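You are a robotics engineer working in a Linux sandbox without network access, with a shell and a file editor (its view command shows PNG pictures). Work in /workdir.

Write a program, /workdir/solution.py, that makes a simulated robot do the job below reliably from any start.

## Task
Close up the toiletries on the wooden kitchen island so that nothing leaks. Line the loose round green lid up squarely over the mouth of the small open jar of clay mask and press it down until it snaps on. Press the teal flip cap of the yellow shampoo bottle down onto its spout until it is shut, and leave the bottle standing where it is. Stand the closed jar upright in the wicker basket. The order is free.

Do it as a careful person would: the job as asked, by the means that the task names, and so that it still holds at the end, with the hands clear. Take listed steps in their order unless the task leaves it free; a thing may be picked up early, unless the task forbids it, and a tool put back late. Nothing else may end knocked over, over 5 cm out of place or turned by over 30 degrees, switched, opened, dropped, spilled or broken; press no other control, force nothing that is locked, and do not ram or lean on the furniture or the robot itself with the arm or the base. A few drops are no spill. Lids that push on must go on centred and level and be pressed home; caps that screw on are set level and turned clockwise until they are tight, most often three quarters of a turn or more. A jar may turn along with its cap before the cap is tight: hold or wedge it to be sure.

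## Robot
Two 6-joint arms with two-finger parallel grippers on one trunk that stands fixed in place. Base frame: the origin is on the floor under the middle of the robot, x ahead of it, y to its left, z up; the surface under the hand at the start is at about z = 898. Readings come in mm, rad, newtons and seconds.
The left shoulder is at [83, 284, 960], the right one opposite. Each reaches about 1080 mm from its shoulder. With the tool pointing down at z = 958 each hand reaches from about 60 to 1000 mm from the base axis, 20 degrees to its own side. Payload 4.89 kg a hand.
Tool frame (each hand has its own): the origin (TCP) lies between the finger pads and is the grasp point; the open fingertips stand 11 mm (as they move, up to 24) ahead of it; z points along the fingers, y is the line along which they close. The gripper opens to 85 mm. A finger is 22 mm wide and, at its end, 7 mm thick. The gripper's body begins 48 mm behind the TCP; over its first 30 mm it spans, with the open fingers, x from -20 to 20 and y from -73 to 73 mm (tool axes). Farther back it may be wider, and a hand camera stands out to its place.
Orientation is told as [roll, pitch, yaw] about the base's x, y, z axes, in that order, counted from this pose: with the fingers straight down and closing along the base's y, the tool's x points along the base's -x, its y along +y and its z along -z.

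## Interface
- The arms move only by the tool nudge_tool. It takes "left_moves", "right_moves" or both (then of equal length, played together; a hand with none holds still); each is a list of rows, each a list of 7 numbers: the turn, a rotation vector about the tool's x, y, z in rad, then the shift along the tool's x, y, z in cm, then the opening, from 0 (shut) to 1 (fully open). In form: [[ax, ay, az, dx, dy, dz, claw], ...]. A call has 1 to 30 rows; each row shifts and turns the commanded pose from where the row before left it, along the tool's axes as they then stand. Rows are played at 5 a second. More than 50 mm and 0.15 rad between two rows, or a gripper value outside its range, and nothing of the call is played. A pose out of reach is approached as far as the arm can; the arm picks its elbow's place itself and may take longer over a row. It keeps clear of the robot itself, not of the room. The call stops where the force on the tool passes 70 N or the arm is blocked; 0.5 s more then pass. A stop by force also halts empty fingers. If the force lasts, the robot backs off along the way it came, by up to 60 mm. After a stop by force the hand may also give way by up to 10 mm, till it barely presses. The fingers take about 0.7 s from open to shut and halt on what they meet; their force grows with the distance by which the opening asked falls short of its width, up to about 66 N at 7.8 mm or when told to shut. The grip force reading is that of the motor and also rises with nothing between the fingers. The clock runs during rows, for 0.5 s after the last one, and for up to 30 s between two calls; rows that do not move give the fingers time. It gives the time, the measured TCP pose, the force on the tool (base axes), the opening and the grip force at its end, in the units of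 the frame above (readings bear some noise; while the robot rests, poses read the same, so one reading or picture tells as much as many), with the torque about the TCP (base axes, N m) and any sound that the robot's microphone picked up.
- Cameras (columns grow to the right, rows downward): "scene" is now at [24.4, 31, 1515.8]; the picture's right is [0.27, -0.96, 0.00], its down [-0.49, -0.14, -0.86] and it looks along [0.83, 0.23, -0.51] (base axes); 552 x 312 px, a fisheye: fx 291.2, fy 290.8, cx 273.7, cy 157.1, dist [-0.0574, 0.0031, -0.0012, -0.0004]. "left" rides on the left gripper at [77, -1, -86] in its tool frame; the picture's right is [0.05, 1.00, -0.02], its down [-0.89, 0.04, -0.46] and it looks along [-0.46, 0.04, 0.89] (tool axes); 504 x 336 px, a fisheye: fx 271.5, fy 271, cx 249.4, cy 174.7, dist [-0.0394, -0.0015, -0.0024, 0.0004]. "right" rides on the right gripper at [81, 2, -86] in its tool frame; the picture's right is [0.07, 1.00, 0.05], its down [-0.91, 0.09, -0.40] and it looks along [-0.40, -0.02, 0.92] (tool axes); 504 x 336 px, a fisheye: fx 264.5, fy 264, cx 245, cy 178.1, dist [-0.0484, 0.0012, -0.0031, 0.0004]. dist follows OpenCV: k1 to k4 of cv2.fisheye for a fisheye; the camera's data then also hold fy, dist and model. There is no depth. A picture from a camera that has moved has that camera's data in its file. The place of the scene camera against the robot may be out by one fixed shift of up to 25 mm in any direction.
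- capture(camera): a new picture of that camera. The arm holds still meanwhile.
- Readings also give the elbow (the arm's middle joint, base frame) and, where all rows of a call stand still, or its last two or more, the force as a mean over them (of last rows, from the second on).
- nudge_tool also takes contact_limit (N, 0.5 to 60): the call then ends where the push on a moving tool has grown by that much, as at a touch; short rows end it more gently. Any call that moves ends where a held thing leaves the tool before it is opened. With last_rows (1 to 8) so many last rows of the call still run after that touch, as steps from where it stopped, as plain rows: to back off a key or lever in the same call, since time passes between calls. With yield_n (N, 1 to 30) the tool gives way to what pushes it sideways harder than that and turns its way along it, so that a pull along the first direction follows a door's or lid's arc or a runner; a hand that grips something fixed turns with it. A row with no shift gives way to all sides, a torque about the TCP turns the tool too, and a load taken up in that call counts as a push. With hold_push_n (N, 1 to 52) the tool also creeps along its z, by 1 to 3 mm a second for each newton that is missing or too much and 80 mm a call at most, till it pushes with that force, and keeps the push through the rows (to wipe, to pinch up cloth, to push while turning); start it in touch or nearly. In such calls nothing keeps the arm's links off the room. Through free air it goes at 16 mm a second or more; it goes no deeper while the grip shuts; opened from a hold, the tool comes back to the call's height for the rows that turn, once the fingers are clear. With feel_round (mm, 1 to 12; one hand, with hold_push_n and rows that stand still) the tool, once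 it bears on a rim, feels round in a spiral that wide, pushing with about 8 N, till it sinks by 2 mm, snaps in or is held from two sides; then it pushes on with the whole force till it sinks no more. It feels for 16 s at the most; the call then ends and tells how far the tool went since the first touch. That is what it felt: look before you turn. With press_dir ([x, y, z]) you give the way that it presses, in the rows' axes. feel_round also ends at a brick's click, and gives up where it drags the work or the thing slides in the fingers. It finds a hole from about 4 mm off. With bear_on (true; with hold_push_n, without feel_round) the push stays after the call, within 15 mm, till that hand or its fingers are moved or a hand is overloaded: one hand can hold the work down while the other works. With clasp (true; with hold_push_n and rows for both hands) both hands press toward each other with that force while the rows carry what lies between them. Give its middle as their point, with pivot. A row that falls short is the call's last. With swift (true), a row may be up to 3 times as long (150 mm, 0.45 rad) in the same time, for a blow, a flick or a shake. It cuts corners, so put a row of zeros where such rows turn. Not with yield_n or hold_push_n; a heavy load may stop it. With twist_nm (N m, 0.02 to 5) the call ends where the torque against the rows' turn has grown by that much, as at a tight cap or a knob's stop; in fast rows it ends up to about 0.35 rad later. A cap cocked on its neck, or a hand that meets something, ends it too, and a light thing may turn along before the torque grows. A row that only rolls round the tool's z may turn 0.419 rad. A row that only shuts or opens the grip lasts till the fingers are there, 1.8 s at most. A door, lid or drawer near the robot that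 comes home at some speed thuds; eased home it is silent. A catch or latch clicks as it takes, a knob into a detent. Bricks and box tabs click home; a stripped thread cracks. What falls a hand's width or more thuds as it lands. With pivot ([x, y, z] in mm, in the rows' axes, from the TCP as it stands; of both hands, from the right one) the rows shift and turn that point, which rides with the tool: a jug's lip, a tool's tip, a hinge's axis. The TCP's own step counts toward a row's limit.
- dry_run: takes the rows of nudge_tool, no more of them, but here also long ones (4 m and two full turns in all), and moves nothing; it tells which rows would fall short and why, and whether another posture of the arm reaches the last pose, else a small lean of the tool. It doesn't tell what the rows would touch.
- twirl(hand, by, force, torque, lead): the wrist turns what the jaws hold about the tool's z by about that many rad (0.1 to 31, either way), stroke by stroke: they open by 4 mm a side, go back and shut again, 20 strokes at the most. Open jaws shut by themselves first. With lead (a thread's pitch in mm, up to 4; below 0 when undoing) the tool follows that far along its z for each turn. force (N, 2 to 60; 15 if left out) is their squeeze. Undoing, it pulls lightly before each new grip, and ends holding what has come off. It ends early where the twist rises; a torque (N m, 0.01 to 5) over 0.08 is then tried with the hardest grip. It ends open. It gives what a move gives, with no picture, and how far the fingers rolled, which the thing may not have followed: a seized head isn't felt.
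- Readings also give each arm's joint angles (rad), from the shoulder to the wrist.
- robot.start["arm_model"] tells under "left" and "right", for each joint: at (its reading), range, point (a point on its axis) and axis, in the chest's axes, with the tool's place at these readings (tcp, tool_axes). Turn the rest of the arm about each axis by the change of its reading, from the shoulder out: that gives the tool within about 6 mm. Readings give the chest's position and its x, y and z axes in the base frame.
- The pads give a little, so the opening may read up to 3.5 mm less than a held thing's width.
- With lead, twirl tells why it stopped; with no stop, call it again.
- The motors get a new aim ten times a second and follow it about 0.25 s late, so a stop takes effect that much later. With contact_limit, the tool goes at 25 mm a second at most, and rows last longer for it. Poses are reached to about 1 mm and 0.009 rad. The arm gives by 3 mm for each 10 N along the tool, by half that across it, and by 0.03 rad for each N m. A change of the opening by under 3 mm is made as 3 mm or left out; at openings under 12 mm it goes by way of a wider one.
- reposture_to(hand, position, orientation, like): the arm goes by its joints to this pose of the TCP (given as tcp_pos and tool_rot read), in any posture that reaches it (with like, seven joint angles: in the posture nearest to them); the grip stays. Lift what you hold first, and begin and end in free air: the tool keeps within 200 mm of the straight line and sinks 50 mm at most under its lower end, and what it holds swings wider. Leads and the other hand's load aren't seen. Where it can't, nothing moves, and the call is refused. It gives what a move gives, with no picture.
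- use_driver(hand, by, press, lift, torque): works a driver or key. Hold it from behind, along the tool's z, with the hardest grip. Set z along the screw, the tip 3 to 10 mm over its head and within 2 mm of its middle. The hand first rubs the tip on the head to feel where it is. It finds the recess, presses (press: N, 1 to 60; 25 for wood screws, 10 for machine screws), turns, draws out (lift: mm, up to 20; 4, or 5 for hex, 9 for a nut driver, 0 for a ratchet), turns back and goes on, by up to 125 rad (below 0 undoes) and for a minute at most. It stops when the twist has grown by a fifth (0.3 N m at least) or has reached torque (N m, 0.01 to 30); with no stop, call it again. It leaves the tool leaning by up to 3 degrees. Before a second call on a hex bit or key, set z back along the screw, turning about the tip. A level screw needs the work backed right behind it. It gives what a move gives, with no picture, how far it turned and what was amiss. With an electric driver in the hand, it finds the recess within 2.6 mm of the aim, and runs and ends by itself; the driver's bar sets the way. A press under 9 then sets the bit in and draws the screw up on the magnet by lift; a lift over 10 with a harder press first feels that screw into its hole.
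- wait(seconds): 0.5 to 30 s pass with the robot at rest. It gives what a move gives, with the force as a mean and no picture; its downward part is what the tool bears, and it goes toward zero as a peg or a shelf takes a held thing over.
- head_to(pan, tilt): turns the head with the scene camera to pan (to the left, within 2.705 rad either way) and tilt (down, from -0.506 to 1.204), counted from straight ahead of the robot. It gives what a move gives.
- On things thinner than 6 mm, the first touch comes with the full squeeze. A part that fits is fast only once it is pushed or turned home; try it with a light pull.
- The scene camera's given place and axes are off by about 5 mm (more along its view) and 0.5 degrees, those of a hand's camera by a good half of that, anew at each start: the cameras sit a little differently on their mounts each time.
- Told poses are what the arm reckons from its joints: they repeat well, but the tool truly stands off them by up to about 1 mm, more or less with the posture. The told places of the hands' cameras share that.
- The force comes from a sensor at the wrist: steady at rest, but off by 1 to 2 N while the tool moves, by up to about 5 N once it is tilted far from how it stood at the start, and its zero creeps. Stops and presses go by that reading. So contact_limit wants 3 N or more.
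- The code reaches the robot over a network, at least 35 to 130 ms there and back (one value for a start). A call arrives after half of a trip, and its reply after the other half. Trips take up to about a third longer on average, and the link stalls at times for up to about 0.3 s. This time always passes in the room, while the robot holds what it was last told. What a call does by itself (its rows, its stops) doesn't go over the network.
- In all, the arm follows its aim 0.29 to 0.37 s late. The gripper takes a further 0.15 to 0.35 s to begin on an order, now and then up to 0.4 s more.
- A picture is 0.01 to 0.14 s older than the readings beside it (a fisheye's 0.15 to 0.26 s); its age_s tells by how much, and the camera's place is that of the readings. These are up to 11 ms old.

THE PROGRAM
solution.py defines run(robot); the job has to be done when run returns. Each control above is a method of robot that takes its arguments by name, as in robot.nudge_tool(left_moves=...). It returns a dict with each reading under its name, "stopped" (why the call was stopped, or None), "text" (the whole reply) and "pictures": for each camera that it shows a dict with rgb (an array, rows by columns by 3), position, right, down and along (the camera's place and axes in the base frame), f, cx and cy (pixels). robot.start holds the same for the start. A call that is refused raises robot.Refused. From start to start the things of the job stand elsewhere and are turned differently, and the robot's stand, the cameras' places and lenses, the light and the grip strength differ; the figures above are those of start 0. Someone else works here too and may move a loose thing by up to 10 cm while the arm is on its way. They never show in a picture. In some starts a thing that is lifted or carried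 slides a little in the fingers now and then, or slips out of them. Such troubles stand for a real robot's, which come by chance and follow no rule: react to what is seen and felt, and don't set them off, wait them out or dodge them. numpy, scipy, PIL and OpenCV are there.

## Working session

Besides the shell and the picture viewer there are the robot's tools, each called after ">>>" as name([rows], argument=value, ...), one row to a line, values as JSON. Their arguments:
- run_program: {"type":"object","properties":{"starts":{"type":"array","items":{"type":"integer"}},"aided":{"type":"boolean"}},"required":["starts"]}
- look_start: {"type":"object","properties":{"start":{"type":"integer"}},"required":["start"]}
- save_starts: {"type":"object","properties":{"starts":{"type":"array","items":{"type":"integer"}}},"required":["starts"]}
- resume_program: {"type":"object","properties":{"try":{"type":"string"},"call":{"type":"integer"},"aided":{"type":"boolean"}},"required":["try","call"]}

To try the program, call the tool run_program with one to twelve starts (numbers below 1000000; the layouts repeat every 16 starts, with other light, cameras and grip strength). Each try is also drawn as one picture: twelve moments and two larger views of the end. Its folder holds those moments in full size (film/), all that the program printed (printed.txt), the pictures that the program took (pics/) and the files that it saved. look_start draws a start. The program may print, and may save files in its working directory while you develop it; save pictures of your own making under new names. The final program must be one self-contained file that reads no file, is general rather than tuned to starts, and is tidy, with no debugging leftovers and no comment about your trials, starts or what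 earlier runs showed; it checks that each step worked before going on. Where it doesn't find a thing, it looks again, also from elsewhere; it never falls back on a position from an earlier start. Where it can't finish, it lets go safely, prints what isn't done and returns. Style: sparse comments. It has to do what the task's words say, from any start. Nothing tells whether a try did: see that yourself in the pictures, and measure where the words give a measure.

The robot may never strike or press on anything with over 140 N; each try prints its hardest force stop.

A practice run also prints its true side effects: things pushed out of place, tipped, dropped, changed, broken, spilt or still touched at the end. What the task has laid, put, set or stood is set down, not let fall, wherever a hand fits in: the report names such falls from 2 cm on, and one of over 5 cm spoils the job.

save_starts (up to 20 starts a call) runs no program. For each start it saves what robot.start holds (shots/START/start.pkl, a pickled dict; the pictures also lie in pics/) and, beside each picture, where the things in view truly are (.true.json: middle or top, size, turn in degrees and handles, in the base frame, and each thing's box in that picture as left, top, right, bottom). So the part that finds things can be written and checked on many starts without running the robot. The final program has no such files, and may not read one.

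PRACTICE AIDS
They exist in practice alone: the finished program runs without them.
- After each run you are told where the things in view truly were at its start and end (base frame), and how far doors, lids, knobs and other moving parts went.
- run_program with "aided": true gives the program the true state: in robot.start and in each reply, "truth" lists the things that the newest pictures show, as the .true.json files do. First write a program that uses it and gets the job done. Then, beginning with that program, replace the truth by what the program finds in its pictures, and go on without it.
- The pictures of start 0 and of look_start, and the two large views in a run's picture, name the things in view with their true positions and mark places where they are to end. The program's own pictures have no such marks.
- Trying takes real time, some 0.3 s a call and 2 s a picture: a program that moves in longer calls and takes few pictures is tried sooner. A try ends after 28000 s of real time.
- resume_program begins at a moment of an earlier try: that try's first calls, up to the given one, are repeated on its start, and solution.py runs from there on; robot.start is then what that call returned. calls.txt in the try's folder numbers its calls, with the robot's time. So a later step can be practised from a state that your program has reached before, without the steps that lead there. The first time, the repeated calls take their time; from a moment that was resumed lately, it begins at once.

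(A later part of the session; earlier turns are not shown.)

```bash
cd /workdir && ls dev runs | head -100 && wc -l dev/*.py && cat dev/build.sh && cat dev/dbg.py && cat dev/sumy.py
```

```text
dev:
a_geom.py
b_view.py
base0.py
build.sh
c_map.py
d_find.py
data.py
dbg.py
e1.py
e2.py
e3.py
e4.py
e5.py
e_hand.py
ed.py
f_job.py
mock.py
mont.py
rec.py
sumy.py

runs:
003_start6
004_start6
005_start0
005_start1
005_start10
005_start11
005_start2
005_start3
005_start4
005_start5
005_start6
005_start7
005_start8
005_start9
006_start103
006_start104
006_start106
006_start109
006_start110
006_start114
006_start115
006_start12
006_start13
006_start14
006_start15
006_start16
007_start0
007_start1
007_start103
007_start106
007_start11
007_start115
007_start12
007_start13
007_start14
007_start4
007_start5
007_start6
008_start103
008_start4
009_start0
009_start103
009_start106
009_start11
009_start115
009_start13
009_start4
009_start8
010_start11
010_start6
011_start6
012_start0
012_start17
012_start18
012_start19
012_start20
012_start21
012_start23
012_start24
012_start25
012_start26
012_start28
012_start29
  132 dev/a_geom.py
   72 dev/b_view.py
   50 dev/base0.py
  137 dev/c_map.py
  243 dev/d_find.py
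   59 dev/data.py
   45 dev/dbg.py
   16 dev/e1.py
   38 dev/e2.py
   26 dev/e3.py
   30 dev/e4.py
   41 dev/e5.py
  261 dev/e_hand.py
    9 dev/ed.py
  472 dev/f_job.py
   26 dev/mock.py
   13 dev/mont.py
   16 dev/rec.py
    9 dev/sumy.py
 1695 total
cd /workdir; if [ "$1" = final ]; then cat dev/[a-z]_*.py > solution.py; else cat dev/[a-z]_*.py dev/dbg.py "$@" > solution.py; fi; python3 -m py_compile solution.py && wc -l solution.py


import pickle as _pk, time as _time, traceback as _tb
np.set_printoptions(precision=1, suppress=True, linewidth=200)
_L = open('trace.txt', 'w')
def _p(*a): print(*a, file=_L, flush=True)
_N = {'lid': 'lid', 'jar': 'clay mask jar', 'bot': 'junior shampoo bottle', 'flap': 'junior shampoo bottle flip lid'}
class Rec:
    def __init__(s, robot):
        s._r = robot; s.start = robot.start; s.Refused = robot.Refused; s.log = []; s.last = dict(robot.start); s.truth = {}; s._note(robot.start); s.n = 0
    def _note(s, r):
        for x in r.get('truth') or []: s.truth[x['name']] = x
    def __getattr__(s, name):
        def call(**kw):
            r = getattr(s._r, name)(**kw); s._note(r); s.n += 1
            if 'left_tcp_pos' in r: s.last = r
            if name == 'capture':
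                s.log.append((kw['camera'], r, s.last)); T = {x['name']: x for x in r.get('truth') or []}
                _p(s.n, 'pic', len(s.log) - 2, *[f"{k}{T[n]['centre']} t{T[n].get('tilt', T[n].get('now'))}" for k, n in _N.items() if n in T])
            if name == 'nudge_tool':
                h = 'left' if 'left_moves' in kw else 'right'
                _p(s.n, f"t{r['clock']:.0f}", h[0], len(kw[h + '_moves']), {k: v for k, v in kw.items() if 'moves' not in k} or '', np.array(r[h + '_tcp_pos']), 'F', np.array(r[h + '_force']), 'w', r[h + '_grip_width'], {k: v for k, v in r.items() if k not in s.start and k not in ('stopped', 'text') and 'mean' not in k} or '', (r['stopped'] or '').replace('the force on the tool changed by as much as was asked', 'touch').split('; the commanded')[0])
            return r
        return call
def _wrap(cls, name, show=lambda s, r: r):
    f = getattr(cls, name)
    def g(s, *a, **k):
        t = _time.process_time()
        try: r = f(s, *a, **k)
        except Trouble as e: _p('  !!', name, e); raise
        _p('  >>', name, show(s, r), f'cpu {_time.process_time() - t:.1f}'); return r
    setattr(cls, name, g)
_cap = lambda s, r: None if r is None else (r[:3], np.degrees(r[3:5]), round(r[5], 3))
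_wrap(Job, 'take_stock', lambda s, r: (round(s.level, 1), s.tops, s.teal))
_wrap(Job, 'sight', lambda s, r: (r if r is None else round(float(r), 1), s.tops, {k: round(float(v), 3) for k, v in s.scales.items()}))
_wrap(Job, 'look', lambda s, r: s.hold and (s.hold.top, np.degrees(s.hold.up), r.tool[0] + r.tool[1] @ s.hold.top))
_wrap(Job, 'best_hold', lambda s, r: r and (r.hand.name, r.name, r.lean))
_wrap(Job, 'view_cap', _cap); _wrap(Job, 'recheck_cap', _cap)
_wrap(Job, 'best_axes', lambda s, r: (r[0].name, r[1][:, 2] * 10, r[1][:, 0] * 10))
for _n in ('survey', 'shut_cap', 'close_jar', 'stow_jar', 'take', 'set_down', 'back_off', 'seek'): _wrap(Job, _n)
_run = run
def run(robot):
    robot = Rec(robot)
    try: _run(robot)
    finally: _pk.dump((robot.log, robot.truth, robot.start), open('log.pkl', 'wb'))
import sys, glob, re, pickle, os
import numpy as np
for d in sorted([d for a in sys.argv[1:] for d in glob.glob(f'/workdir/runs/{int(a):03d}_start*')], key=lambda d: int(d.split('start')[1])):
    if not os.path.exists(d + '/trace.txt'): continue
    t = open(d + '/trace.txt').read()
    holds = re.findall(r"best_hold (\S+ \S+ \S+|None)", t)
    print(d[14:], 't', re.findall(r' t(\d+) [lr] ', t)[-1], 'feel', t.count("'feel_round'"), 'snap@', re.findall(r"limit': (\d+)}.*snap", t), 'click@', re.findall(r"limit': (\d+)}.*click", t),
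          'seek', t.count('>> seek'), 'moved', [x for x in re.findall(r"sight \((\S+),", t) if x == 'None' or float(x) > 6], re.sub(r"[(),']", '', '|'.join(holds[1::2])), re.findall(r"best_axes \('(\w)\w+', array\(\[.*?,.*?, *(\S+) *\]", t),
          sorted(set(re.findall(r"'heard': (.*?)}", t))), re.findall(r'!! (?:shut_cap|close_jar|stow_jar|survey) (.*)', t))
```

```bash
cd /workdir && cat dev/a_geom.py dev/b_view.py dev/e_hand.py
```

```text
"""Snap the lid on the clay mask jar, shut the shampoo's flip cap and stand the jar in the basket.

Lengths are in mm, angles in rad, places in the base frame.
"""
import contextlib
import copy
import itertools
import math

import cv2
import numpy as np
from scipy import ndimage, optimize
from scipy.spatial.transform import Rotation

HANDS = ("left", "right")
SIDE = {"left": 1.0, "right": -1.0}
UP = np.array([0.0, 0.0, 1.0])
TOOL_DOWN = np.diag([-1.0, 1.0, -1.0])
OPEN = 85.0
ROUGH_LEVEL = 900.0
TALLEST = 300.0
LEAST_GAP = 4.0
YAWS = np.arange(24) * math.pi / 12
TEAL = 0.12

# Nominal sizes; the pictures refine them.
LID_RADIUS, LID_HEIGHT, LABEL_RADIUS = 34.8, 8.8, 22.3
JAR_RADIUS, JAR_HEIGHT, CLAY_DEPTH, CLOSED_HEIGHT = 32.0, 50.0, 16.3, 52.0
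CAP_RADIUS, DECK_HEIGHT, HINGE_BACK, HINGE_HEIGHT, FLAP_TOP = 19.7, 194.5, 20.2, 2.4, 11.7
BASKET = (288.0, 346.0)


class Trouble(Exception):
    """A step did not work."""


# ---------------------------------------------------------------- geometry

def unit(v):
    return v / np.linalg.norm(v, axis=-1, keepdims=True)


def heading(angle):
    return np.stack([np.cos(angle), np.sin(angle), np.zeros_like(angle, float)], -1)


def turn(vector):
    return Rotation.from_rotvec(vector).as_matrix()


def turn_between(a, b):
    return Rotation.from_matrix(a.T @ b).as_rotvec()


def tool_axes(yaw, lean=0.0):
    """Fingers closing level, across `yaw`, and leaning from straight down toward `yaw`."""
    return turn(np.multiply.outer(yaw, UP)) @ turn([0.0, -lean, 0.0]) @ TOOL_DOWN


def at_height(point, z):
    return np.array([point[0], point[1], z], float)


def flat_distance(a, b):
    return np.linalg.norm(np.asarray(a)[..., :2] - np.asarray(b)[..., :2], axis=-1)


def circle(centre, radius, count):
    return centre + radius * heading(np.arange(count) * 2 * math.pi / count)


def fingertip(width):
    """How far the fingertips stand ahead of the TCP at this opening."""
    return math.sqrt(57.0 ** 2 - (width / 2 - 6) ** 2) - 32.8


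class Kinematics:
    """One arm, elbow up. A posture is (heading, shoulder, elbow, lean out, lean aside, roll)."""

    LOW = np.array([-2.0, -1.2, 0.25, -0.9, -1.1, -2.85])
    HIGH = np.array([2.0, 1.7, 2.6, 1.6, 1.1, 2.85])

    def __init__(self, model, chest):
        point, axis = np.array(model["point"]), np.array(model["axis"])
        tcp = np.array(model["tcp"])
        along, across = unit(tcp - point[6]), axis[1]

        def in_plane(v):
            return np.linalg.norm(v - across * (v @ across))

        self.base = point[0] + chest
        self.tool = (tcp - point[5]) @ along
        wrist = tcp - along * self.tool
        self.upper, self.fore = in_plane(point[3] - point[1]), in_plane(point[4] - point[3])
        self.neck = in_plane(wrist - point[4])
        self.offset = (wrist - point[0]) @ across

    def solve(self, tcp, axes, slack=0.0):
        """Postures for tool poses, NaN where out of reach."""
        x, z = axes[..., 0], axes[..., 2]
        wrist = tcp - z * self.tool - self.base
        with np.errstate(invalid="ignore"):
            head = (np.arctan2(wrist[..., 1], wrist[..., 0])
                    - np.arcsin(self.offset / np.hypot(wrist[..., 0], wrist[..., 1])))
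            out, across = heading(head), heading(head + math.pi / 2)
            neck = unit(np.cross(z, across))
            joint = wrist - neck * self.neck
            far, high = (joint * out).sum(-1), joint[..., 2]
            elbow = np.arccos((far ** 2 + high ** 2 - self.upper ** 2 - self.fore ** 2)
                              / (2 * self.upper * self.fore))
            shoulder = np.arctan2(far, high) - np.arctan2(self.fore * np.sin(elbow),
                                                          self.upper + self.fore * np.cos(elbow))
            q = np.stack([head, shoulder, elbow, np.arctan2(neck[..., 2], (neck * out).sum(-1)),
                          np.arcsin((z * across).sum(-1)),
                          np.arctan2((x * np.cross(neck, z)).sum(-1), -(x * neck).sum(-1))], -1)
            good = ((q >= self.LOW - slack) & (q <= self.HIGH + slack)).all(-1)
        return np.where(good[..., None], q, np.nan)

    def place(self, q):
        """TCP, tool axes and the points elbow, forearm's end, neck and wrist for postures."""
        out, across = heading(q[..., 0]), heading(q[..., 0] + math.pi / 2)
        shoulder, elbow, lean, aside, roll = (q[..., i, None] for i in range(1, 6))
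        middle = self.base + self.upper * (out * np.sin(shoulder) + UP * np.cos(shoulder))
        end = middle + self.fore * (out * np.sin(shoulder + elbow) + UP * np.cos(shoulder + elbow))
        neck = out * np.cos(lean) + UP * np.sin(lean)
        bend = end + across * self.offset
        wrist = bend + neck * self.neck
        z = np.cross(across, neck) * np.cos(aside) + across * np.sin(aside)
        x = np.cross(neck, z) * np.sin(roll) - neck * np.cos(roll)
        return wrist + z * self.tool, np.stack([x, np.cross(z, x), z], -1), (middle, end, bend, wrist)


# ---------------------------------------------------------------- pictures

def finger_boxes(width):
    """Corners, in the tool frame, of boxes that enclose the fingers and the palm."""
    half, tip = width / 2, fingertip(width)
    boxes = [list(itertools.product((-20, 20), (-40, 40), (-52, -70)))]
    for side in (-1, 1):
        joint = list(itertools.product((-19, 19), (side * (half + 6), side * (half + 27)), (tip - 38,)))
        boxes.append(list(itertools.product((-12, 12), (side * (half - 1), side * (half + 9)), (tip + 1, tip - 38)))
                     + [(0.7 * x, y, z) for x, y, z in joint])
        boxes.append(joint + list(itertools.product((-19, 19), (side * 8, side * 72), (-72,))))
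    return [np.array(box, float) for box in boxes]


class View:
    """A fisheye picture with its camera's place."""

    def __init__(self, picture):
        self.rgb = np.asarray(picture["rgb"], np.float32)
        self.origin = np.array(picture["position"], float)
        self.axes = np.array([picture["right"], picture["down"], picture["along"]], float).T
        self.focal = np.array([picture["f"], picture.get("fy", picture["f"])])
        self.middle = np.array([picture["cx"], picture["cy"]])
        self.dist = np.array(picture["dist"], float)
        self.tool = None
        self.smooth = cv2.GaussianBlur(self.rgb, (0, 0), 0.9)
        rows, columns = np.indices(self.rgb.shape[:2])
        outer = np.hypot(columns - self.middle[0], rows - self.middle[1]) > 0.47 * self.rgb.shape[1]
        dark = (outer & (self.smooth.max(-1) < 10)).astype(np.float32)
        self.clear = 1 - cv2.dilate(dark, np.ones((7, 7), np.uint8))

    def hide(self, corners):
        """Rule out what lies behind this convex solid."""
        hull = cv2.convexHull(self.project(np.linspace(corners[:, None], corners, 5)).reshape(-1, 2).astype(np.int32))
        cv2.fillConvexPoly(self.clear, hull, 0)
        cv2.polylines(self.clear, [hull], True, 0, 6)

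    def _bend(self, angle):
        k, square = self.dist, angle * angle
        return 1 + square * (k[0] + square * (k[1] + square * (k[2] + square * k[3])))

    def project(self, points):
        local = (points - self.origin) @ self.axes
        radius = np.maximum(np.hypot(local[..., 0], local[..., 1]), 1e-6)
        angle = np.minimum(np.arctan2(radius, local[..., 2]), 1.5)
        return local[..., :2] * (angle * self._bend(angle) / radius)[..., None] * self.focal + self.middle

    def rays(self, pixels):
        plane = (pixels - self.middle) / self.focal
        angle = bent = np.maximum(np.linalg.norm(plane, axis=-1, keepdims=True), 1e-9)
        for _ in range(6):
            angle = bent / self._bend(angle)
        return np.concatenate([plane / bent * np.sin(angle), np.cos(angle)], -1) @ self.axes.T

    def on_level(self, pixels, z):
        rays = self.rays(pixels)
        return self.origin + rays * ((z - self.origin[2]) / np.minimum(rays[..., 2:], -1e-3))

    def sample(self, image, points):
        """The image's values at these places, and which of the places show."""
        pixels = self.project(points)
        return read_pixels(image, pixels), read_pixels(self.clear, pixels) > 0.99


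def read_pixels(image, pixels):
    flat = pixels.reshape(-1, 2).astype(np.float32)
    padded = np.zeros((-(-len(flat) // 1024) * 1024, 2), np.float32)
    padded[:len(flat)] = flat
    values = cv2.remap(image, padded.reshape(-1, 1024, 2), None, cv2.INTER_LINEAR)
    return values.reshape((-1,) + image.shape[2:])[:len(flat)].reshape(pixels.shape[:-1] + image.shape[2:])


# ---------------------------------------------------------------- the arms

class Hand:
    """One arm with its gripper and camera."""

    def __init__(self, robot, name, readings):
        self.robot, self.name, self.readings = robot, name, readings
        self.arm = Kinematics(readings["arm_model"][name], np.array(readings["chest position"]))
        self.aim = tcp, axes = self.pose()
        self.eye = (readings["pictures"][name]["position"] - tcp) @ axes
        self.opening = OPEN
        self.load = []
        self.heard = ""

    def read(self, key):
        return np.array(self.readings[f"{self.name}_{key}"], float)

    def pose(self):
        return self.read("tcp_pos"), Rotation.from_euler("xyz", self.read("tool_rot")).as_matrix() @ TOOL_DOWN

    def posture(self):
        return self.arm.solve(*self.aim, slack=3.0)

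    def width(self):
        return float(np.clip(self.read("grip_width"), 0, OPEN))

    def bearing(self, place):
        return math.atan2(place[1] - self.arm.base[1], place[0] - self.arm.base[0])

    def spheres(self, q, width, load):
        """Centres and radii of spheres that cover the arm; the small ones are the fingertips and the load."""
        half, tip = width / 2, fingertip(width)
        parts = [(0, 0, -92, 40), (0, 0, -125, 42), (*(self.eye + (6, 0, -14)), 30), (52, 0, -110, 24)]
        for side in (-1, 1):
            parts += [(x, side * (half + 4), tip - z, 7) for x in (-6, 6) for z in (5, 17)]
            parts += [(0, side * (half + 12), tip - 36, 17), (0, side * (half / 2 + 30), -62, 25),
                      (0, side * 18, -68, 24)]
        parts = np.array(parts + [(*point, 4) for point in load])
        tcp, axes, (middle, end, bend, wrist) = self.arm.place(q)
        centres, radii = [tcp[..., None, :] + parts[:, :3] @ np.swapaxes(axes, -1, -2)], [parts[:, 3]]
        for start, stop, count, radius in (
                (wrist - 20 * axes[..., 2], wrist + 90 * axes[..., 2], 4, 45),
                (bend + 0.2 * (bend - wrist), wrist, 4, 46), (end + 0.15 * (end - bend), bend, 5, 46),
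                (middle, end, 10, 50), (self.arm.base + bend - end, middle + bend - end, 7, 66)):
            centres.append(np.linspace(start, stop, count, axis=-2))
            radii.append(np.full(count, radius))
        return np.concatenate(centres, -2), np.concatenate(radii)

    def _play(self, rows, **options):
        for first in range(0, len(rows), 30):
            moves = [[*map(float, row), self.opening / OPEN] for row in rows[first:first + 30]]
            reply = self.robot.nudge_tool(**{f"{self.name}_moves": moves}, **options)
            self.readings.update(reply)
            self.heard += "".join(line for line in reply["text"].splitlines() if line.startswith("heard"))
            if reply["stopped"]:
                break
        # Rows count from the commanded pose, which is followed here; small lags of the joints are not chased.
        (tcp, axes), (aim, aim_axes) = self.pose(), self.aim
        miss, twist = tcp - aim, turn_between(aim_axes, axes)
        self.aim = (aim + miss * (1.0 if np.linalg.norm(miss) > 1.2 else 0.5),
                    aim_axes @ turn(twist * (1.0 if np.linalg.norm(twist) > 0.02 else 0.3)))
        return reply["stopped"]

    def follow(self, poses, step=40.0, rest=0, **options):
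        """Go through these poses in straight lines. Returns why the arm was stopped, if it was."""
        (tcp, axes), rows = self.aim, []
        for next_tcp, next_axes in poses:
            shift, twist = next_tcp - tcp, turn_between(axes, next_axes)
            count = max(1, math.ceil(np.linalg.norm(shift) / step), math.ceil(np.linalg.norm(twist) / 0.145))
            for _ in range(count):
                rows.append([*twist / count, *shift @ axes / count / 10])
                axes = axes @ turn(twist / count)
            tcp = next_tcp
        self.aim = tcp, axes
        return self._play(rows + [np.zeros(6)] * rest, **options)

    def shift(self, by, step=20.0, **options):
        return self.follow([(self.aim[0] + by, self.aim[1])], step, **options)

    def stay(self, rows, **options):
        return self._play([np.zeros(6)] * rows, **options)

    def grip(self, opening):
        if opening != self.opening:
            self.opening = opening
            self.stay(1)

    def rise_to(self, z, step=15.0):
        """After a press the commanded pose may lie below the tool, so this goes by the readings."""
        for _ in range(4):
            if self.pose()[0][2] > z - 3:
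                break
            self.shift(UP * (z - self.aim[0][2]), step)

    def true_up(self, tcp):
        """Work off the small level miss that is left after a move."""
        for _ in range(4):
            miss = at_height(tcp - self.pose()[0], 0)
            if np.linalg.norm(miss) < 0.35:
                break
            self.shift(0.7 * miss)

    def press_home(self, sound):
        """Press down, harder each time, till this sound has been heard."""
        for force in (10, 20, 33, 46, 58):
            if sound in self.heard or not self.shift(-UP * (6 + 0.4 * force), 1.0, contact_limit=force):
                break
        return sound in self.heard

    def borne(self):
        """The weight on the wrist, apart from a zero that creeps."""
        self.readings.update(self.robot.wait(seconds=1.0))
        return -self.read("force")[2]

    def picture(self):
        self.readings.update(self.robot.wait(seconds=0.5))
        view = View(self.robot.capture(camera=self.name)["pictures"][self.name])
        view.tool = tcp, axes = self.pose()
        view.origin = tcp + axes @ self.eye
        for box in finger_boxes(self.width()):
            view.hide(tcp + box @ axes.T)
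        return view

    def calibrate(self, views):
        """Correct the camera's place, also in these views, by where they show the open fingers."""
        mean = copy.copy(views[0])
        mean.origin, mean.axes = self.eye, mean.tool[1].T @ mean.axes
        mean.smooth, mean.clear = np.mean([view.smooth for view in views], axis=0), np.ones_like(mean.clear)
        shift, agreed = fit(pad_shape, [0, 0, 0], [5, 5, 5], [mean], (8.0, 5.0, 3.0, 1.5))
        if agreed > 0.7:
            self.eye = self.eye - shift
            for view in views:
                view.origin = view.tool[0] + view.tool[1] @ self.eye


class Planner:
    """Chooses poses and ways that keep an arm off the island, the things on it and the other arm."""

    TRAVEL = np.array([3.0, 2.0, 1.5, 2.0, 2.0, 0.8])

    def __init__(self, hands):
        self.hands = hands
        self.terrain = None
        self.loose = {}

    def clearance(self, hand, q, width=None, load=None, at=(), terrain=None, alone=False):
        """Least gap round the arm in each posture. Working `at` things, it may touch them and the top."""
        terrain = terrain or self.terrain
        gaps = np.full(q.shape[:-1], -np.inf)
        good = ~np.isnan(q[..., 0])
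        centres, radii = hand.spheres(q[good], hand.width() if width is None else width,
                                      hand.load if load is None else load)
        floor = terrain.level if terrain else ROUGH_LEVEL + TALLEST
        gap = np.where(radii < 50, centres[..., 2] - radii - floor, np.inf)
        if at:
            gap = np.where(radii < 20, np.inf, 2 * gap)
        if terrain:
            gap = np.minimum(gap, terrain.distance(centres) - radii)
        for name, top in self.loose.items():
            if name not in at:
                gap = np.minimum(gap, np.hypot(np.maximum(flat_distance(centres, top) - LID_RADIUS, 0),
                                               np.maximum(centres[..., 2] - top[2], 0)) - radii)
        for other in self.hands:
            if other is not hand and not alone:
                big = radii > 28
                for centre, radius in zip(*other.spheres(other.posture(), OPEN, [])):
                    if radius > 20:
                        apart = np.linalg.norm(centres[:, big] - centre, axis=-1) - radii[big] - radius - 30
                        gap[:, big] = np.minimum(gap[:, big], apart)
        gaps[good] = gap.min(-1)
        return gaps

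    def rate(self, hand, tcps, axes, **how):
        """Costs of choices, each of which is one set of tool axes at several places."""
        q = hand.arm.solve(tcps, np.broadcast_to(axes[:, None], tcps.shape + (3,)))
        gaps = self.clearance(hand, q, **how).min(1)
        costs = (np.maximum(50 - gaps, 0) ** 2 / 25 + abs(q[:, 0] - hand.posture()) @ self.TRAVEL
                 + 40 * np.maximum(0.5 - q[..., 2].min(1), 0))
        return np.where(gaps > LEAST_GAP, costs, np.inf)

    def route(self, hand, goal):
        """Postures from here to the goal, by way of raised ones where things stand between."""
        start = hand.posture()
        lifts = np.array([(0, 0, 0, 0, 0, 0)] + [(0, -up * (1 + fold / 2), up * fold, 0, 0, 0)
                                                 for up in (0.08, 0.16, 0.26, 0.38, 0.52, 0.7) for fold in (-0.5, 0.6)])
        firsts, lasts = (np.clip(q + lifts, np.minimum(q, hand.arm.LOW), np.maximum(q, hand.arm.HIGH))
                         for q in (start, goal))
        needed = min(20, self.clearance(hand, np.array([start, goal])).min() - 4)

        def cost(a, b, count):
            gaps = self.clearance(hand, np.linspace(a, b, count))
            length = np.linalg.norm((b - a) * self.TRAVEL, axis=-1)
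            risk = (np.maximum(70 - gaps, 0) ** 2).mean(0) / 100
            return length * (1 + risk) + 10 * np.maximum(needed - gaps.min(0), 0), gaps.min(0)

        (up, up_gap), (down, down_gap) = cost(start, firsts, 16), cost(lasts, goal, 16)
        over, over_gap = cost(firsts[:, None], lasts[None], 36)
        i, j = np.unravel_index(np.argmin(up[:, None] + over + down), over.shape)
        if min(up_gap[i], over_gap[i, j], down_gap[j]) < min(needed - 4, LEAST_GAP):
            raise Trouble("there is no clear way for the arm")
        return [start, firsts[i], lasts[j], goal]

    def travel(self, hand, tcp, axes):
        goal = hand.arm.solve(tcp, axes, slack=0.08)
        if np.isnan(goal[0]):
            raise Trouble("a place is out of reach")
        step = 25.0 if len(hand.load) else 42.0
        poses = []
        for a, b in itertools.pairwise(self.route(hand, goal)):
            tcps, turned, _ = hand.arm.place(np.linspace(a, b, 9))
            rows = max(np.linalg.norm(np.diff(tcps, axis=0), axis=1).max() / step,
                       max(np.linalg.norm(turn_between(*pair)) for pair in itertools.pairwise(turned)) / 0.14)
            if rows > 1e-6:
                poses += zip(*hand.arm.place(np.linspace(a, b, math.ceil(8 * rows) + 1)[1:])[:2])
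        stopped = hand.follow(poses or [(tcp, axes)], step + 4)
        if stopped:
            raise Trouble(f"the arm was stopped on its way: {stopped}")
        if np.linalg.norm(hand.pose()[0] - tcp) > 15:
            raise Trouble("the arm fell short of its aim")

    def park(self, hand):
        place = np.array([330.0, 520.0 * SIDE[hand.name], ROUGH_LEVEL + 440])
        if np.linalg.norm(hand.pose()[0] - place) > 20:
            roll = np.clip(hand.posture()[5], -2.2, 2.2)
            self.travel(hand, place, tool_axes(hand.arm.solve(place, TOOL_DOWN)[5] - roll))

    def make_way_for(self, hand):
        for other in self.hands:
            if other is not hand:
                self.park(other)

    def viewpoints(self, hand, target, eyes, baseline=0.0):
        """The best pose that shows the target from one of the eyes, the first preferred: cost, TCPs, axes."""
        tcps, axes, extra = [], [], []
        for (rank, eye), down, aside in itertools.product(enumerate(eyes), (0.38, 0.24), (0.0, -0.3, 0.3)):
            ray = unit(np.array([-math.tan(down), math.tan(aside), 1.0]))
            sight = unit(target - eye)
            facing = Rotation.align_vectors([sight], [TOOL_DOWN @ ray])[0].as_matrix() @ TOOL_DOWN
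            for spun in turn(sight * np.arange(0, 2 * math.pi, math.pi / 12)[:, None]) @ facing:
                half = unit(at_height(spun[:, 1], 0)) * baseline / 2
                tcps.append(eye - spun @ hand.eye + [-half, half])
                axes.append(spun)
                # A pair covers most with the camera beyond the fingers.
                extra.append(6 * rank + 12 * abs(aside) + 40 * (0.38 - down) - baseline / 8 * spun[0, 0])
        costs = self.rate(hand, np.array(tcps), np.array(axes)) + extra
        best = np.argmin(costs)
        return costs[best], tcps[best], axes[best]

    def pair(self, hand, place, height):
        """Two pictures side by side from about that far over the place; none if the hand can't get there."""
        out = heading(hand.bearing(place))
        eyes = [place + UP * height - out * by for by in (0, 40, 80, 130, 190)]
        cost, tcps, axes = self.viewpoints(hand, place + out * 70, eyes, baseline=64.0)
        if np.isinf(cost):
            return []
        self.travel(hand, tcps[0], axes)
        first = hand.picture()
        hand.shift(tcps[1] - tcps[0], 33)
        return [first, hand.picture()]
```

```bash
cd /workdir && cat dev/f_job.py
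```

```text
# ---------------------------------------------------------------- the job

class Hold:
    """How a hand holds the lid or the jar: the tool's lean, and the thing's top and its upward axis in the tool frame."""

    def __init__(self, hand, name, lean):
        self.hand, self.name, self.lean = hand, name, lean
        self.up = tool_axes(0.0, lean)[2]
        if name == "lid":
            self.height, self.top = LID_HEIGHT, self.up * (4.4 - 11 * abs(math.sin(lean))) + (0, 0, 12.5)
        else:
            self.height, self.top = CLOSED_HEIGHT, self.up * 5 + (0, 0, 2)

    def axes(self, yaw):
        """Tool axes that keep the thing level."""
        return tool_axes(yaw, self.lean) @ turn(np.cross(self.up, tool_axes(0.0, self.lean)[2]))

    def rims(self):
        rims = np.concatenate([circle(-UP * depth, LID_RADIUS, 12) for depth in (0, self.height)])
        return self.top + rims @ self.axes(0.0)


class Job:
    STATIONS = {"left": [(-260, 60), (-110, 250), (70, 290), (70, 60)],
                "right": [(-150, -70), (-120, -270), (90, -290), (150, -70)]}
    LEANS = {"lid": (0.0, -0.15, 0.15, -0.3, 0.3), "jar": (0.0, -0.2, 0.2, -0.4, 0.4, -0.6, -0.8)}
    FAR, NEAR = 110.0, 34.0

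    def __init__(self, robot):
        readings = dict(robot.start)
        self.robot = robot
        self.hands = [Hand(robot, name, readings) for name in HANDS]
        self.planner = Planner(self.hands)
        self.tops = self.planner.loose
        self.scales = {"lid": 1.0, "jar": 1.0}
        self.level = ROUGH_LEVEL
        self.island = self.basket = self.cap = self.hold = None
        self.teal = []
        self.surveys = 0
        self.closed = False

    # ------------------------------------------------------------ looking round

    def find_island(self):
        for pan, tilt in ((0.0, 0.65), (0.4, 0.8), (-0.4, 0.8)):
            self.robot.head_to(pan=pan, tilt=tilt)
            self.robot.wait(seconds=0.5)
            middle = island_middle(View(self.robot.capture(camera="scene")["pictures"]["scene"]), ROUGH_LEVEL)
            if middle is not None:
                return middle
        raise Trouble("the island is not in sight")

    def survey(self):
        """Map the island and find the things on it, each time from other places."""
        for hand in self.hands:
            self.planner.park(hand)
            hand.grip(OPEN)
        if self.island is None:
            self.island = self.find_island()
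        middle = self.island + heading(2.4 * self.surveys) * (60 if self.surveys else 0)
        height = 440 if self.surveys % 2 else 500
        self.surveys += 1
        pairs = []
        for hand in self.hands:
            self.planner.make_way_for(hand)
            views = [view for x, y in self.STATIONS[hand.name]
                     for view in self.planner.pair(hand, middle + (x, y, 0), height)]
            if views:
                hand.calibrate(views)
            pairs += [Stereo(*both, ROUGH_LEVEL) for both in zip(views[::2], views[1::2])]
        if not pairs:
            raise Trouble("the hands can't get over the island")
        self.take_stock(pairs)

    def take_stock(self, pairs):
        self.level = commonest_height(pairs)
        terrain = Terrain(pairs, self.level)
        self.basket = find_basket(terrain)
        self.teal, self.cap = teal_places(pairs, self.level), None

        def likeliest(find, height):
            finds = [find(pair.views, at_height(pair.eye, self.level + height), 330) for pair in pairs]
            for _, found in sorted(finds, key=lambda find: -find[0]):
                if found is not None and abs(terrain.height_at(found) - 0.8 * height) < 22:
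                    return found[:3]
            return None

        tops = {"jar": likeliest(find_lid if self.closed else find_jar, JAR_HEIGHT)}
        if not self.closed:
            tops["lid"] = likeliest(find_lid, LID_HEIGHT)
        self.tops.clear()
        self.tops.update({name: top for name, top in tops.items() if top is not None})
        for top in self.tops.values():
            terrain = terrain.trimmed(top, 62, 85)
        self.planner.terrain = terrain

    def top_of(self, name):
        if name not in self.tops:
            raise Trouble(f"the {name} is not in sight")
        return self.tops[name]

    def look(self, hand):
        """A picture; of what the hand holds, the place in the fingers is measured anew and then ruled out."""
        view, hold = hand.picture(), self.hold
        if hold:
            tcp, axes = view.tool
            if hold.name == "lid" or self.closed:
                lid = measure_lid([view], tcp + axes @ hold.top, self.scales["lid"], tilt=0.2)
                if lid is None:
                    raise Trouble(f"the {hold.name} is not in the fingers as it should be")
                hold.top, hold.up = (lid[:3] - tcp) @ axes, turn([lid[4], -lid[3], 0])[:, 2] @ axes
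                hand.load = hold.rims()
            view.hide(tcp + hand.load @ axes.T)
        return view

    def sight(self, views, name, reach=0, freedom=0.001):
        """Find the lid or the jar in these views, within reach of its known place. Returns how far off it was."""
        shows = "lid" if self.closed else name
        measure, find = (measure_lid, find_lid) if shows == "lid" else (measure_jar, find_jar)
        top = self.tops[name]
        found = measure(views, top, self.scales[shows], freedom)
        if found is None and reach:
            found = find(views, top, reach)[1]
        if found is None or self.planner.terrain.height_at(found) > 40:
            return None
        self.tops[name] = found[:3]
        if len(views) > 1:
            self.scales[shows] = found[-1]
        return flat_distance(found, top)

    def seek(self, hand, name):
        """Look for a thing that has been moved, from over its last place and from round about."""
        for place in (self.tops[name], *circle(self.tops[name], 90, 3)):
            back = heading(hand.bearing(place))
            eyes = [place + UP * height - back * by for by in (0, 60, 130) for height in (320, 390, 460)]
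            cost, tcps, axes = self.planner.viewpoints(hand, place, eyes)
            if np.isfinite(cost):
                self.planner.travel(hand, tcps[0], axes)
                if self.sight([self.look(hand)], name, 200) is not None:
                    return
        raise Trouble(f"the {name} is no longer where it was")

    # ------------------------------------------------------------ choosing holds and places

    def best_pose(self, hold, tops, loaded, rise=FAR, extra=0.0, at=()):
        """The best way to have the held thing's top at one of these places, coming from above: cost, top, yaw."""
        tops, axes = np.reshape(tops, (-1, 3)), hold.axes(YAWS)
        if not len(tops):
            return np.inf, None, None
        tcps = (tops[:, None] - axes @ hold.top).reshape(-1, 1, 3) + np.outer((0, 0.3, 0.65, 1), UP * rise)
        costs = self.planner.rate(hold.hand, tcps, np.tile(axes, (len(tops), 1, 1)), width=OPEN, alone=True,
                                  load=hold.rims() if loaded else [], at=(hold.name, *at))
        costs = costs.reshape(len(tops), -1) + np.reshape(extra, (-1, 1))
        place, yaw = np.unravel_index(np.argmin(costs), costs.shape)
        return costs[place, yaw], tops[place], YAWS[yaw]

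    def best_hold(self, name, tops, **how):
        """The best hold for taking the thing to one of these places, or None if no hand can."""
        holds, costs = [], []
        for hand, lean in itertools.product(self.hands, self.LEANS[name]):
            holds.append(Hold(hand, name, lean))
            costs.append(self.best_pose(holds[-1], self.top_of(name), False)[0] + abs(lean) * (150 if name == "lid" else 40))
            if np.isfinite(costs[-1]):
                costs[-1] += self.best_pose(holds[-1], tops, True, **how)[0]
        return holds[np.argmin(costs)] if np.isfinite(min(costs)) else None

    def free_places(self, height):
        """Roomy places on the island that both hands reach."""
        terrain = self.planner.terrain
        free = (terrain.inland > 90) & (terrain.distance(terrain.grid + UP * 20) > 80)
        for hand in self.hands:
            free &= flat_distance(terrain.grid, hand.arm.base) < 800
        for top in self.tops.values():
            free &= flat_distance(terrain.grid, top) > 110
        if self.basket is not None:
            free &= self.basket < 0
        return np.array([at_height(place, self.level + height) for place in terrain.grid[::4, ::4][free[::4, ::4]]])

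    # ------------------------------------------------------------ taking and setting down

    def close_in(self, hold, name, stations):
        """Come up to the lid or the jar, looking from far and from near and following it if it is moved."""
        hand = hold.hand
        self.planner.make_way_for(hand)
        for _ in range(6):
            cost, _, yaw = self.best_pose(hold, self.tops[name], hold is self.hold, at=(name,))
            if np.isinf(cost):
                raise Trouble(f"the hand has no room at the {name}")
            self.planner.travel(hand, *stations(yaw)[0])
            first = self.look(hand)
            off = self.sight([first], name, 150)
            if off is None:
                self.seek(hand, name)
            elif off < 12:
                far, near = stations(yaw)
                if hand.follow([near], 5, contact_limit=8):
                    raise Trouble(f"the hand met something on its way to the {name}")
                second = self.look(hand)
                off = self.sight([second], name)
                if off is not None and off < 4 and self.sight([first, second], name, freedom=0.01) is not None:
                    return yaw
                hand.follow([far], 20)
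        raise Trouble(f"the {name} does not stay in sight")

    def take(self, hold):
        hand, name = hold.hand, hold.name

        def stations(yaw):
            axes = hold.axes(yaw)
            return [(self.tops[name] - axes @ hold.top + UP * rise, axes) for rise in (self.FAR, self.NEAR + 8)]

        axes = hold.axes(self.close_in(hold, name, stations))
        tcp = self.tops[name] - axes @ hold.top
        on_top = name == "lid" and self.tops[name][2] < self.level + 30
        if on_top:
            # The open fingers feel for the surface, then rise by what they grow in shutting.
            growth = (fingertip(2 * LID_RADIUS) - fingertip(OPEN) + 2) * UP
            touched = hand.follow([(tcp + UP * 20, axes), (tcp - growth - UP * 8, axes)], 2, contact_limit=4)
            if not touched or hand.pose()[0][2] > (tcp - growth)[2] + 5:
                raise Trouble("the fingers did not come down beside the lid")
            hand.shift(growth)
        elif hand.follow([(tcp + UP * 30, axes), (tcp, axes)], 3, contact_limit=4):
            raise Trouble(f"the fingers did not come down beside the {name}")
        hand.grip(0.0 if name == "lid" or self.closed else 2 * JAR_RADIUS * self.scales["jar"] - 5)
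        if not 1.85 * JAR_RADIUS < hand.width() < 2.2 * LID_RADIUS:
            raise Trouble(f"the fingers missed the {name}")
        hold.top = (self.tops[name] - hand.pose()[0]) @ axes * (1, 0, 1)
        self.hold, hand.load = hold, hold.rims()
        del self.tops[name]
        if hand.shift(UP * self.FAR, 12):
            raise Trouble(f"the {name} did not come up")
        self.look(hand)

    def let_go(self):
        hold, self.hold = self.hold, None
        tcp, axes = hold.hand.pose()
        hold.hand.grip(OPEN)
        hold.hand.load = []
        self.tops["jar" if self.closed else hold.name] = tcp + axes @ hold.top

    def set_down(self, tops, rise=FAR, extra=0.0):
        hold, hand = self.hold, self.hold.hand
        cost, top, yaw = self.best_pose(hold, tops, True, rise, extra)
        if np.isinf(cost):
            raise Trouble(f"there is no room to set the {hold.name} down")

        def over(height):
            return top - hold.axes(yaw) @ hold.top + UP * height, hold.axes(yaw)

        self.planner.travel(hand, *over(rise))
        self.look(hand)
        if hand.follow([over(rise), over(20)], 5, contact_limit=6):
            raise Trouble(f"the {hold.name} met something on its way down")
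        self.look(hand)
        if not hand.follow([over(15), over(-14)], 2, contact_limit=4):
            raise Trouble(f"the {hold.name} found nothing to stand on")
        self.let_go()
        hand.rise_to(over(rise)[0][2])
        if self.sight([self.look(hand)], hold.name, 60) is None:
            raise Trouble(f"the {hold.name} does not stand where it was set")

    def bring_out_jar(self):
        places = self.free_places(CLOSED_HEIGHT)
        hold = self.best_hold("jar", places)
        if hold is None:
            raise Trouble("no hand can get at the jar")
        self.take(hold)
        self.set_down(places)

    # ------------------------------------------------------------ the lid

    def close_jar(self):
        if not self.best_hold("lid", self.top_of("jar"), at=("jar",)):
            self.bring_out_jar()
        hold = self.best_hold("lid", self.top_of("jar"), at=("jar",))
        if hold is None:
            raise Trouble("no hand can take the lid to the jar")
        hand = hold.hand
        self.take(hold)

        def over(yaw, gap, aside=0.0):
            axes = hold.axes(yaw)
            return self.tops["jar"] + UP * (LID_HEIGHT + gap) + heading(yaw) * aside - axes @ hold.top, axes

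        def stations(yaw):
            # Held aside as far as there is room, the lid hides less of the jar.
            for aside in (48, 36, 24, 12, 0):
                poses = [over(yaw, self.FAR, 1.3 * aside), over(yaw, 20, aside)]
                tcps = np.linspace(poses[0][0], poses[1][0], 4)
                if self.planner.rate(hand, tcps[None], poses[0][1][None], at=("jar",))[0] < 70:
                    break
            return poses

        yaw = self.close_in(hold, "jar", stations)
        hand.follow([over(yaw, 16), over(yaw, 5)], 4, contact_limit=5)
        hand.true_up(over(yaw, 5)[0])
        hand.heard = ""
        if not hand.shift(-UP * 17, 1.5, contact_limit=4):
            raise Trouble("the lid did not meet the jar")
        for width in (3, 6):
            if hand.pose()[0][2] > over(yaw, -3.3)[0][2] and "snap" not in hand.heard:
                hand.stay(1, hold_push_n=8, feel_round=width, press_dir=(-hand.aim[1][2]).tolist())
        self.closed = hand.press_home("snap")
        if not self.closed:
            raise Trouble("the lid did not snap on")
        self.let_go()
        hand.rise_to(over(yaw, self.FAR)[0][2])
        self.check_jar(hand)

    def check_jar(self, hand):
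        lid = measure_lid([hand.picture()], self.tops["jar"], self.scales["lid"], tilt=0.2)
        if lid is None or math.hypot(*lid[3:5]) > 0.1:
            raise Trouble("the lid does not sit level on the jar")

    # ------------------------------------------------------------ the basket

    def stow_jar(self):
        if self.basket is None:
            raise Trouble("the basket is not in sight")
        inset = self.basket[::3, ::3]
        places = self.planner.terrain.grid[::3, ::3][inset > 72] + UP * (CLOSED_HEIGHT + 3)
        how = {"rise": 175.0, "extra": np.maximum(110 - inset[inset > 72], 0) / 4}
        if not self.best_hold("jar", places, **how):
            self.bring_out_jar()
        hold = self.best_hold("jar", places, **how)
        if hold is None:
            raise Trouble("no hand can take the jar to the basket")
        self.take(hold)
        self.set_down(places, **how)

    # ------------------------------------------------------------ the flip cap

    def view_cap(self):
        """Measure the cap from above and then along its hinge."""
        for place in self.teal:
            hand = min(self.hands, key=lambda hand: flat_distance(hand.arm.base, place))
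            self.planner.make_way_for(hand)
            back, views, cap = -heading(hand.bearing(place)), [], None
            eyes = [place + UP * up + back * by for by in (30, 80, 140) for up in (220, 280)]
            while len(views) < 2:
                cost, tcps, axes = self.planner.viewpoints(hand, place, eyes)
                if np.isinf(cost):
                    break
                self.planner.travel(hand, tcps[0], axes)
                views.append(hand.picture())
                cap = find_cap(views, place, 20)[1]
                if cap is None:
                    break
                side = heading(cap[3] + math.pi / 2)
                side *= np.sign(side @ back)
                eyes = [place + UP * up + side * by for by in (150, -150) for up in (110, 160, 220)]
            if cap is not None:
                return measure_cap(views, cap, freedom=0.02)
        return None

    def cap_stroke(self, cap, axes):
        """TCP places for drawing the flap up and over with the inner face of one open finger."""
        back, free_end = heading(cap[3]), UP * FLAP_TOP - heading(cap[3]) * CAP_RADIUS
        below = 10 * abs(axes[2, 2]) + 11 * abs(axes[2, 0])
        path = [swing(cap, free_end, angle) - 2 * back if angle > math.pi / 2
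                else swing(cap, free_end + back * below, angle) + UP * below
                for angle in np.linspace(cap[4], 0.25, 24)]
        path = np.array([path[0] + 10 * back + UP * rise for rise in (90, 45, 0)] + path + [path[-1] + UP * 70])
        path[:, 2] = np.maximum(path[:, 2], cap[2] + below + 4)
        return path - back * OPEN / 2 - axes[:, 2] * (fingertip(OPEN) - 10)

    def cap_press(self, cap, axes):
        """TCP places for coming down on the flap with the tips of the shut fingers."""
        lowest = axes @ (-11 * np.clip(5 * axes[2, 0], -1, 1), 0, fingertip(0))
        return cap[:3] - heading(cap[3]) * 5 - lowest + np.outer((70, 25, 0), UP) + UP * FLAP_TOP

    def best_axes(self, cap, path, width, hands, yaws):
        terrain = self.planner.terrain.trimmed(cap[:3] + heading(cap[3]) * 14, 66, DECK_HEIGHT + 65, DECK_HEIGHT - 40)
        leans = np.linspace(-1.2, 1.2, 13)
        axes = np.concatenate([tool_axes(yaws, lean) for lean in leans])
        tcps = np.array([path(cap, one) for one in axes])
        costs = np.array([self.planner.rate(hand, tcps, axes, width=width, terrain=terrain, alone=True)
                          for hand in hands]) + 25 * abs(leans).repeat(len(yaws))
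        if np.isinf(costs.min()):
            raise Trouble("no hand can get at the flip cap")
        hand, best = np.unravel_index(np.argmin(costs), costs.shape)
        return hands[hand], axes[best]

    def recheck_cap(self, hand, cap):
        views = [hand.picture()]
        seen = measure_cap(views, cap)
        if seen is None:
            seen = find_cap(views, cap[:3], 20, cap[5])[1]
        if seen is None or np.linalg.norm(seen[:3] - cap[:3]) > 8:
            raise Trouble("the shampoo bottle is no longer where it was")
        return seen

    def shut_cap(self):
        cap = self.view_cap()
        if cap is None:
            raise Trouble("the flip cap is not in sight")
        hands = self.hands
        if cap[4] > 0.55:
            hand, axes = self.best_axes(cap, self.cap_stroke, OPEN, hands, cap[3] + np.array([-0.5, 0.5]) * math.pi)
            hands, path = [hand], [(tcp, axes) for tcp in self.cap_stroke(cap, axes)]
            self.planner.make_way_for(hand)
            self.planner.travel(hand, *path[0])
            for part in (path[1:2], path[2:3], path[3:]):
                self.recheck_cap(hand, cap)
                if hand.follow(part, 4.5, contact_limit=6):
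                    raise Trouble("the flap did not give way")
            cap[4] = 0.25
            if self.recheck_cap(hand, cap)[4] > 0.6:
                raise Trouble("the flap did not come over")
        hand, axes = self.best_axes(cap, self.cap_press, 0.0, hands, cap[3] + YAWS)
        far, near, down = [(tcp, axes) for tcp in self.cap_press(cap, axes)]
        self.planner.make_way_for(hand)
        self.planner.travel(hand, *far)
        self.recheck_cap(hand, cap)
        hand.grip(0.0)
        hand.follow([near], 5, contact_limit=6)
        hand.heard = ""
        hand.follow([down], 2, contact_limit=6)
        clicked = hand.press_home("click")
        hand.rise_to(far[0][2])
        hand.grip(OPEN)
        cap[4] = 0.0
        if self.recheck_cap(hand, cap)[4] > (0.2 if clicked else 0.08):
            raise Trouble("the flip cap did not stay shut")

    # ------------------------------------------------------------ getting out of trouble

    def back_off(self):
        """Lift the hands clear and set down whatever is still held."""
        if self.hold and self.hold.hand.width() < JAR_RADIUS:
            self.hold.hand.load, self.hold = [], None
        for hand in self.hands:
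            if not len(hand.load) and hand.width() > 5:
                hand.grip(OPEN)
            z = hand.pose()[0][2]
            if z < self.level + 300:
                hand.rise_to(max(z + 50, self.level + 170))
        if self.hold:
            with contextlib.suppress(Trouble):
                self.set_down(self.free_places(self.hold.height))
        if self.hold:
            hand = self.hold.hand
            z = hand.pose()[0][2]
            hand.shift(UP * (self.level - z), 4, contact_limit=4)
            self.let_go()
            hand.rise_to(z)


def run(robot):
    job = Job(robot)
    steps = {"shut the flip cap": job.shut_cap, "snap the lid on the jar": job.close_jar,
             "stand the closed jar in the basket": job.stow_jar}
    failures, lost = dict.fromkeys(steps, 0), True
    while True:
        ready = [name for name, step in steps.items() if failures[name] < 5 and (job.closed or step != job.stow_jar)]
        if not ready:
            break
        try:
            if lost:
                job.survey()
            steps[ready[0]]()
            lost = False
            del steps[ready[0]]
        except (Trouble, robot.Refused) as trouble:
            print(f"Trouble in trying to {ready[0]}: {trouble}")
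            failures[ready[0]] += 1
            lost = True
            job.back_off()
    for hand in job.hands:
        with contextlib.suppress(Trouble):
            job.planner.park(hand)
    print("Not done: " + "; ".join(steps) if steps else "Done.")
```

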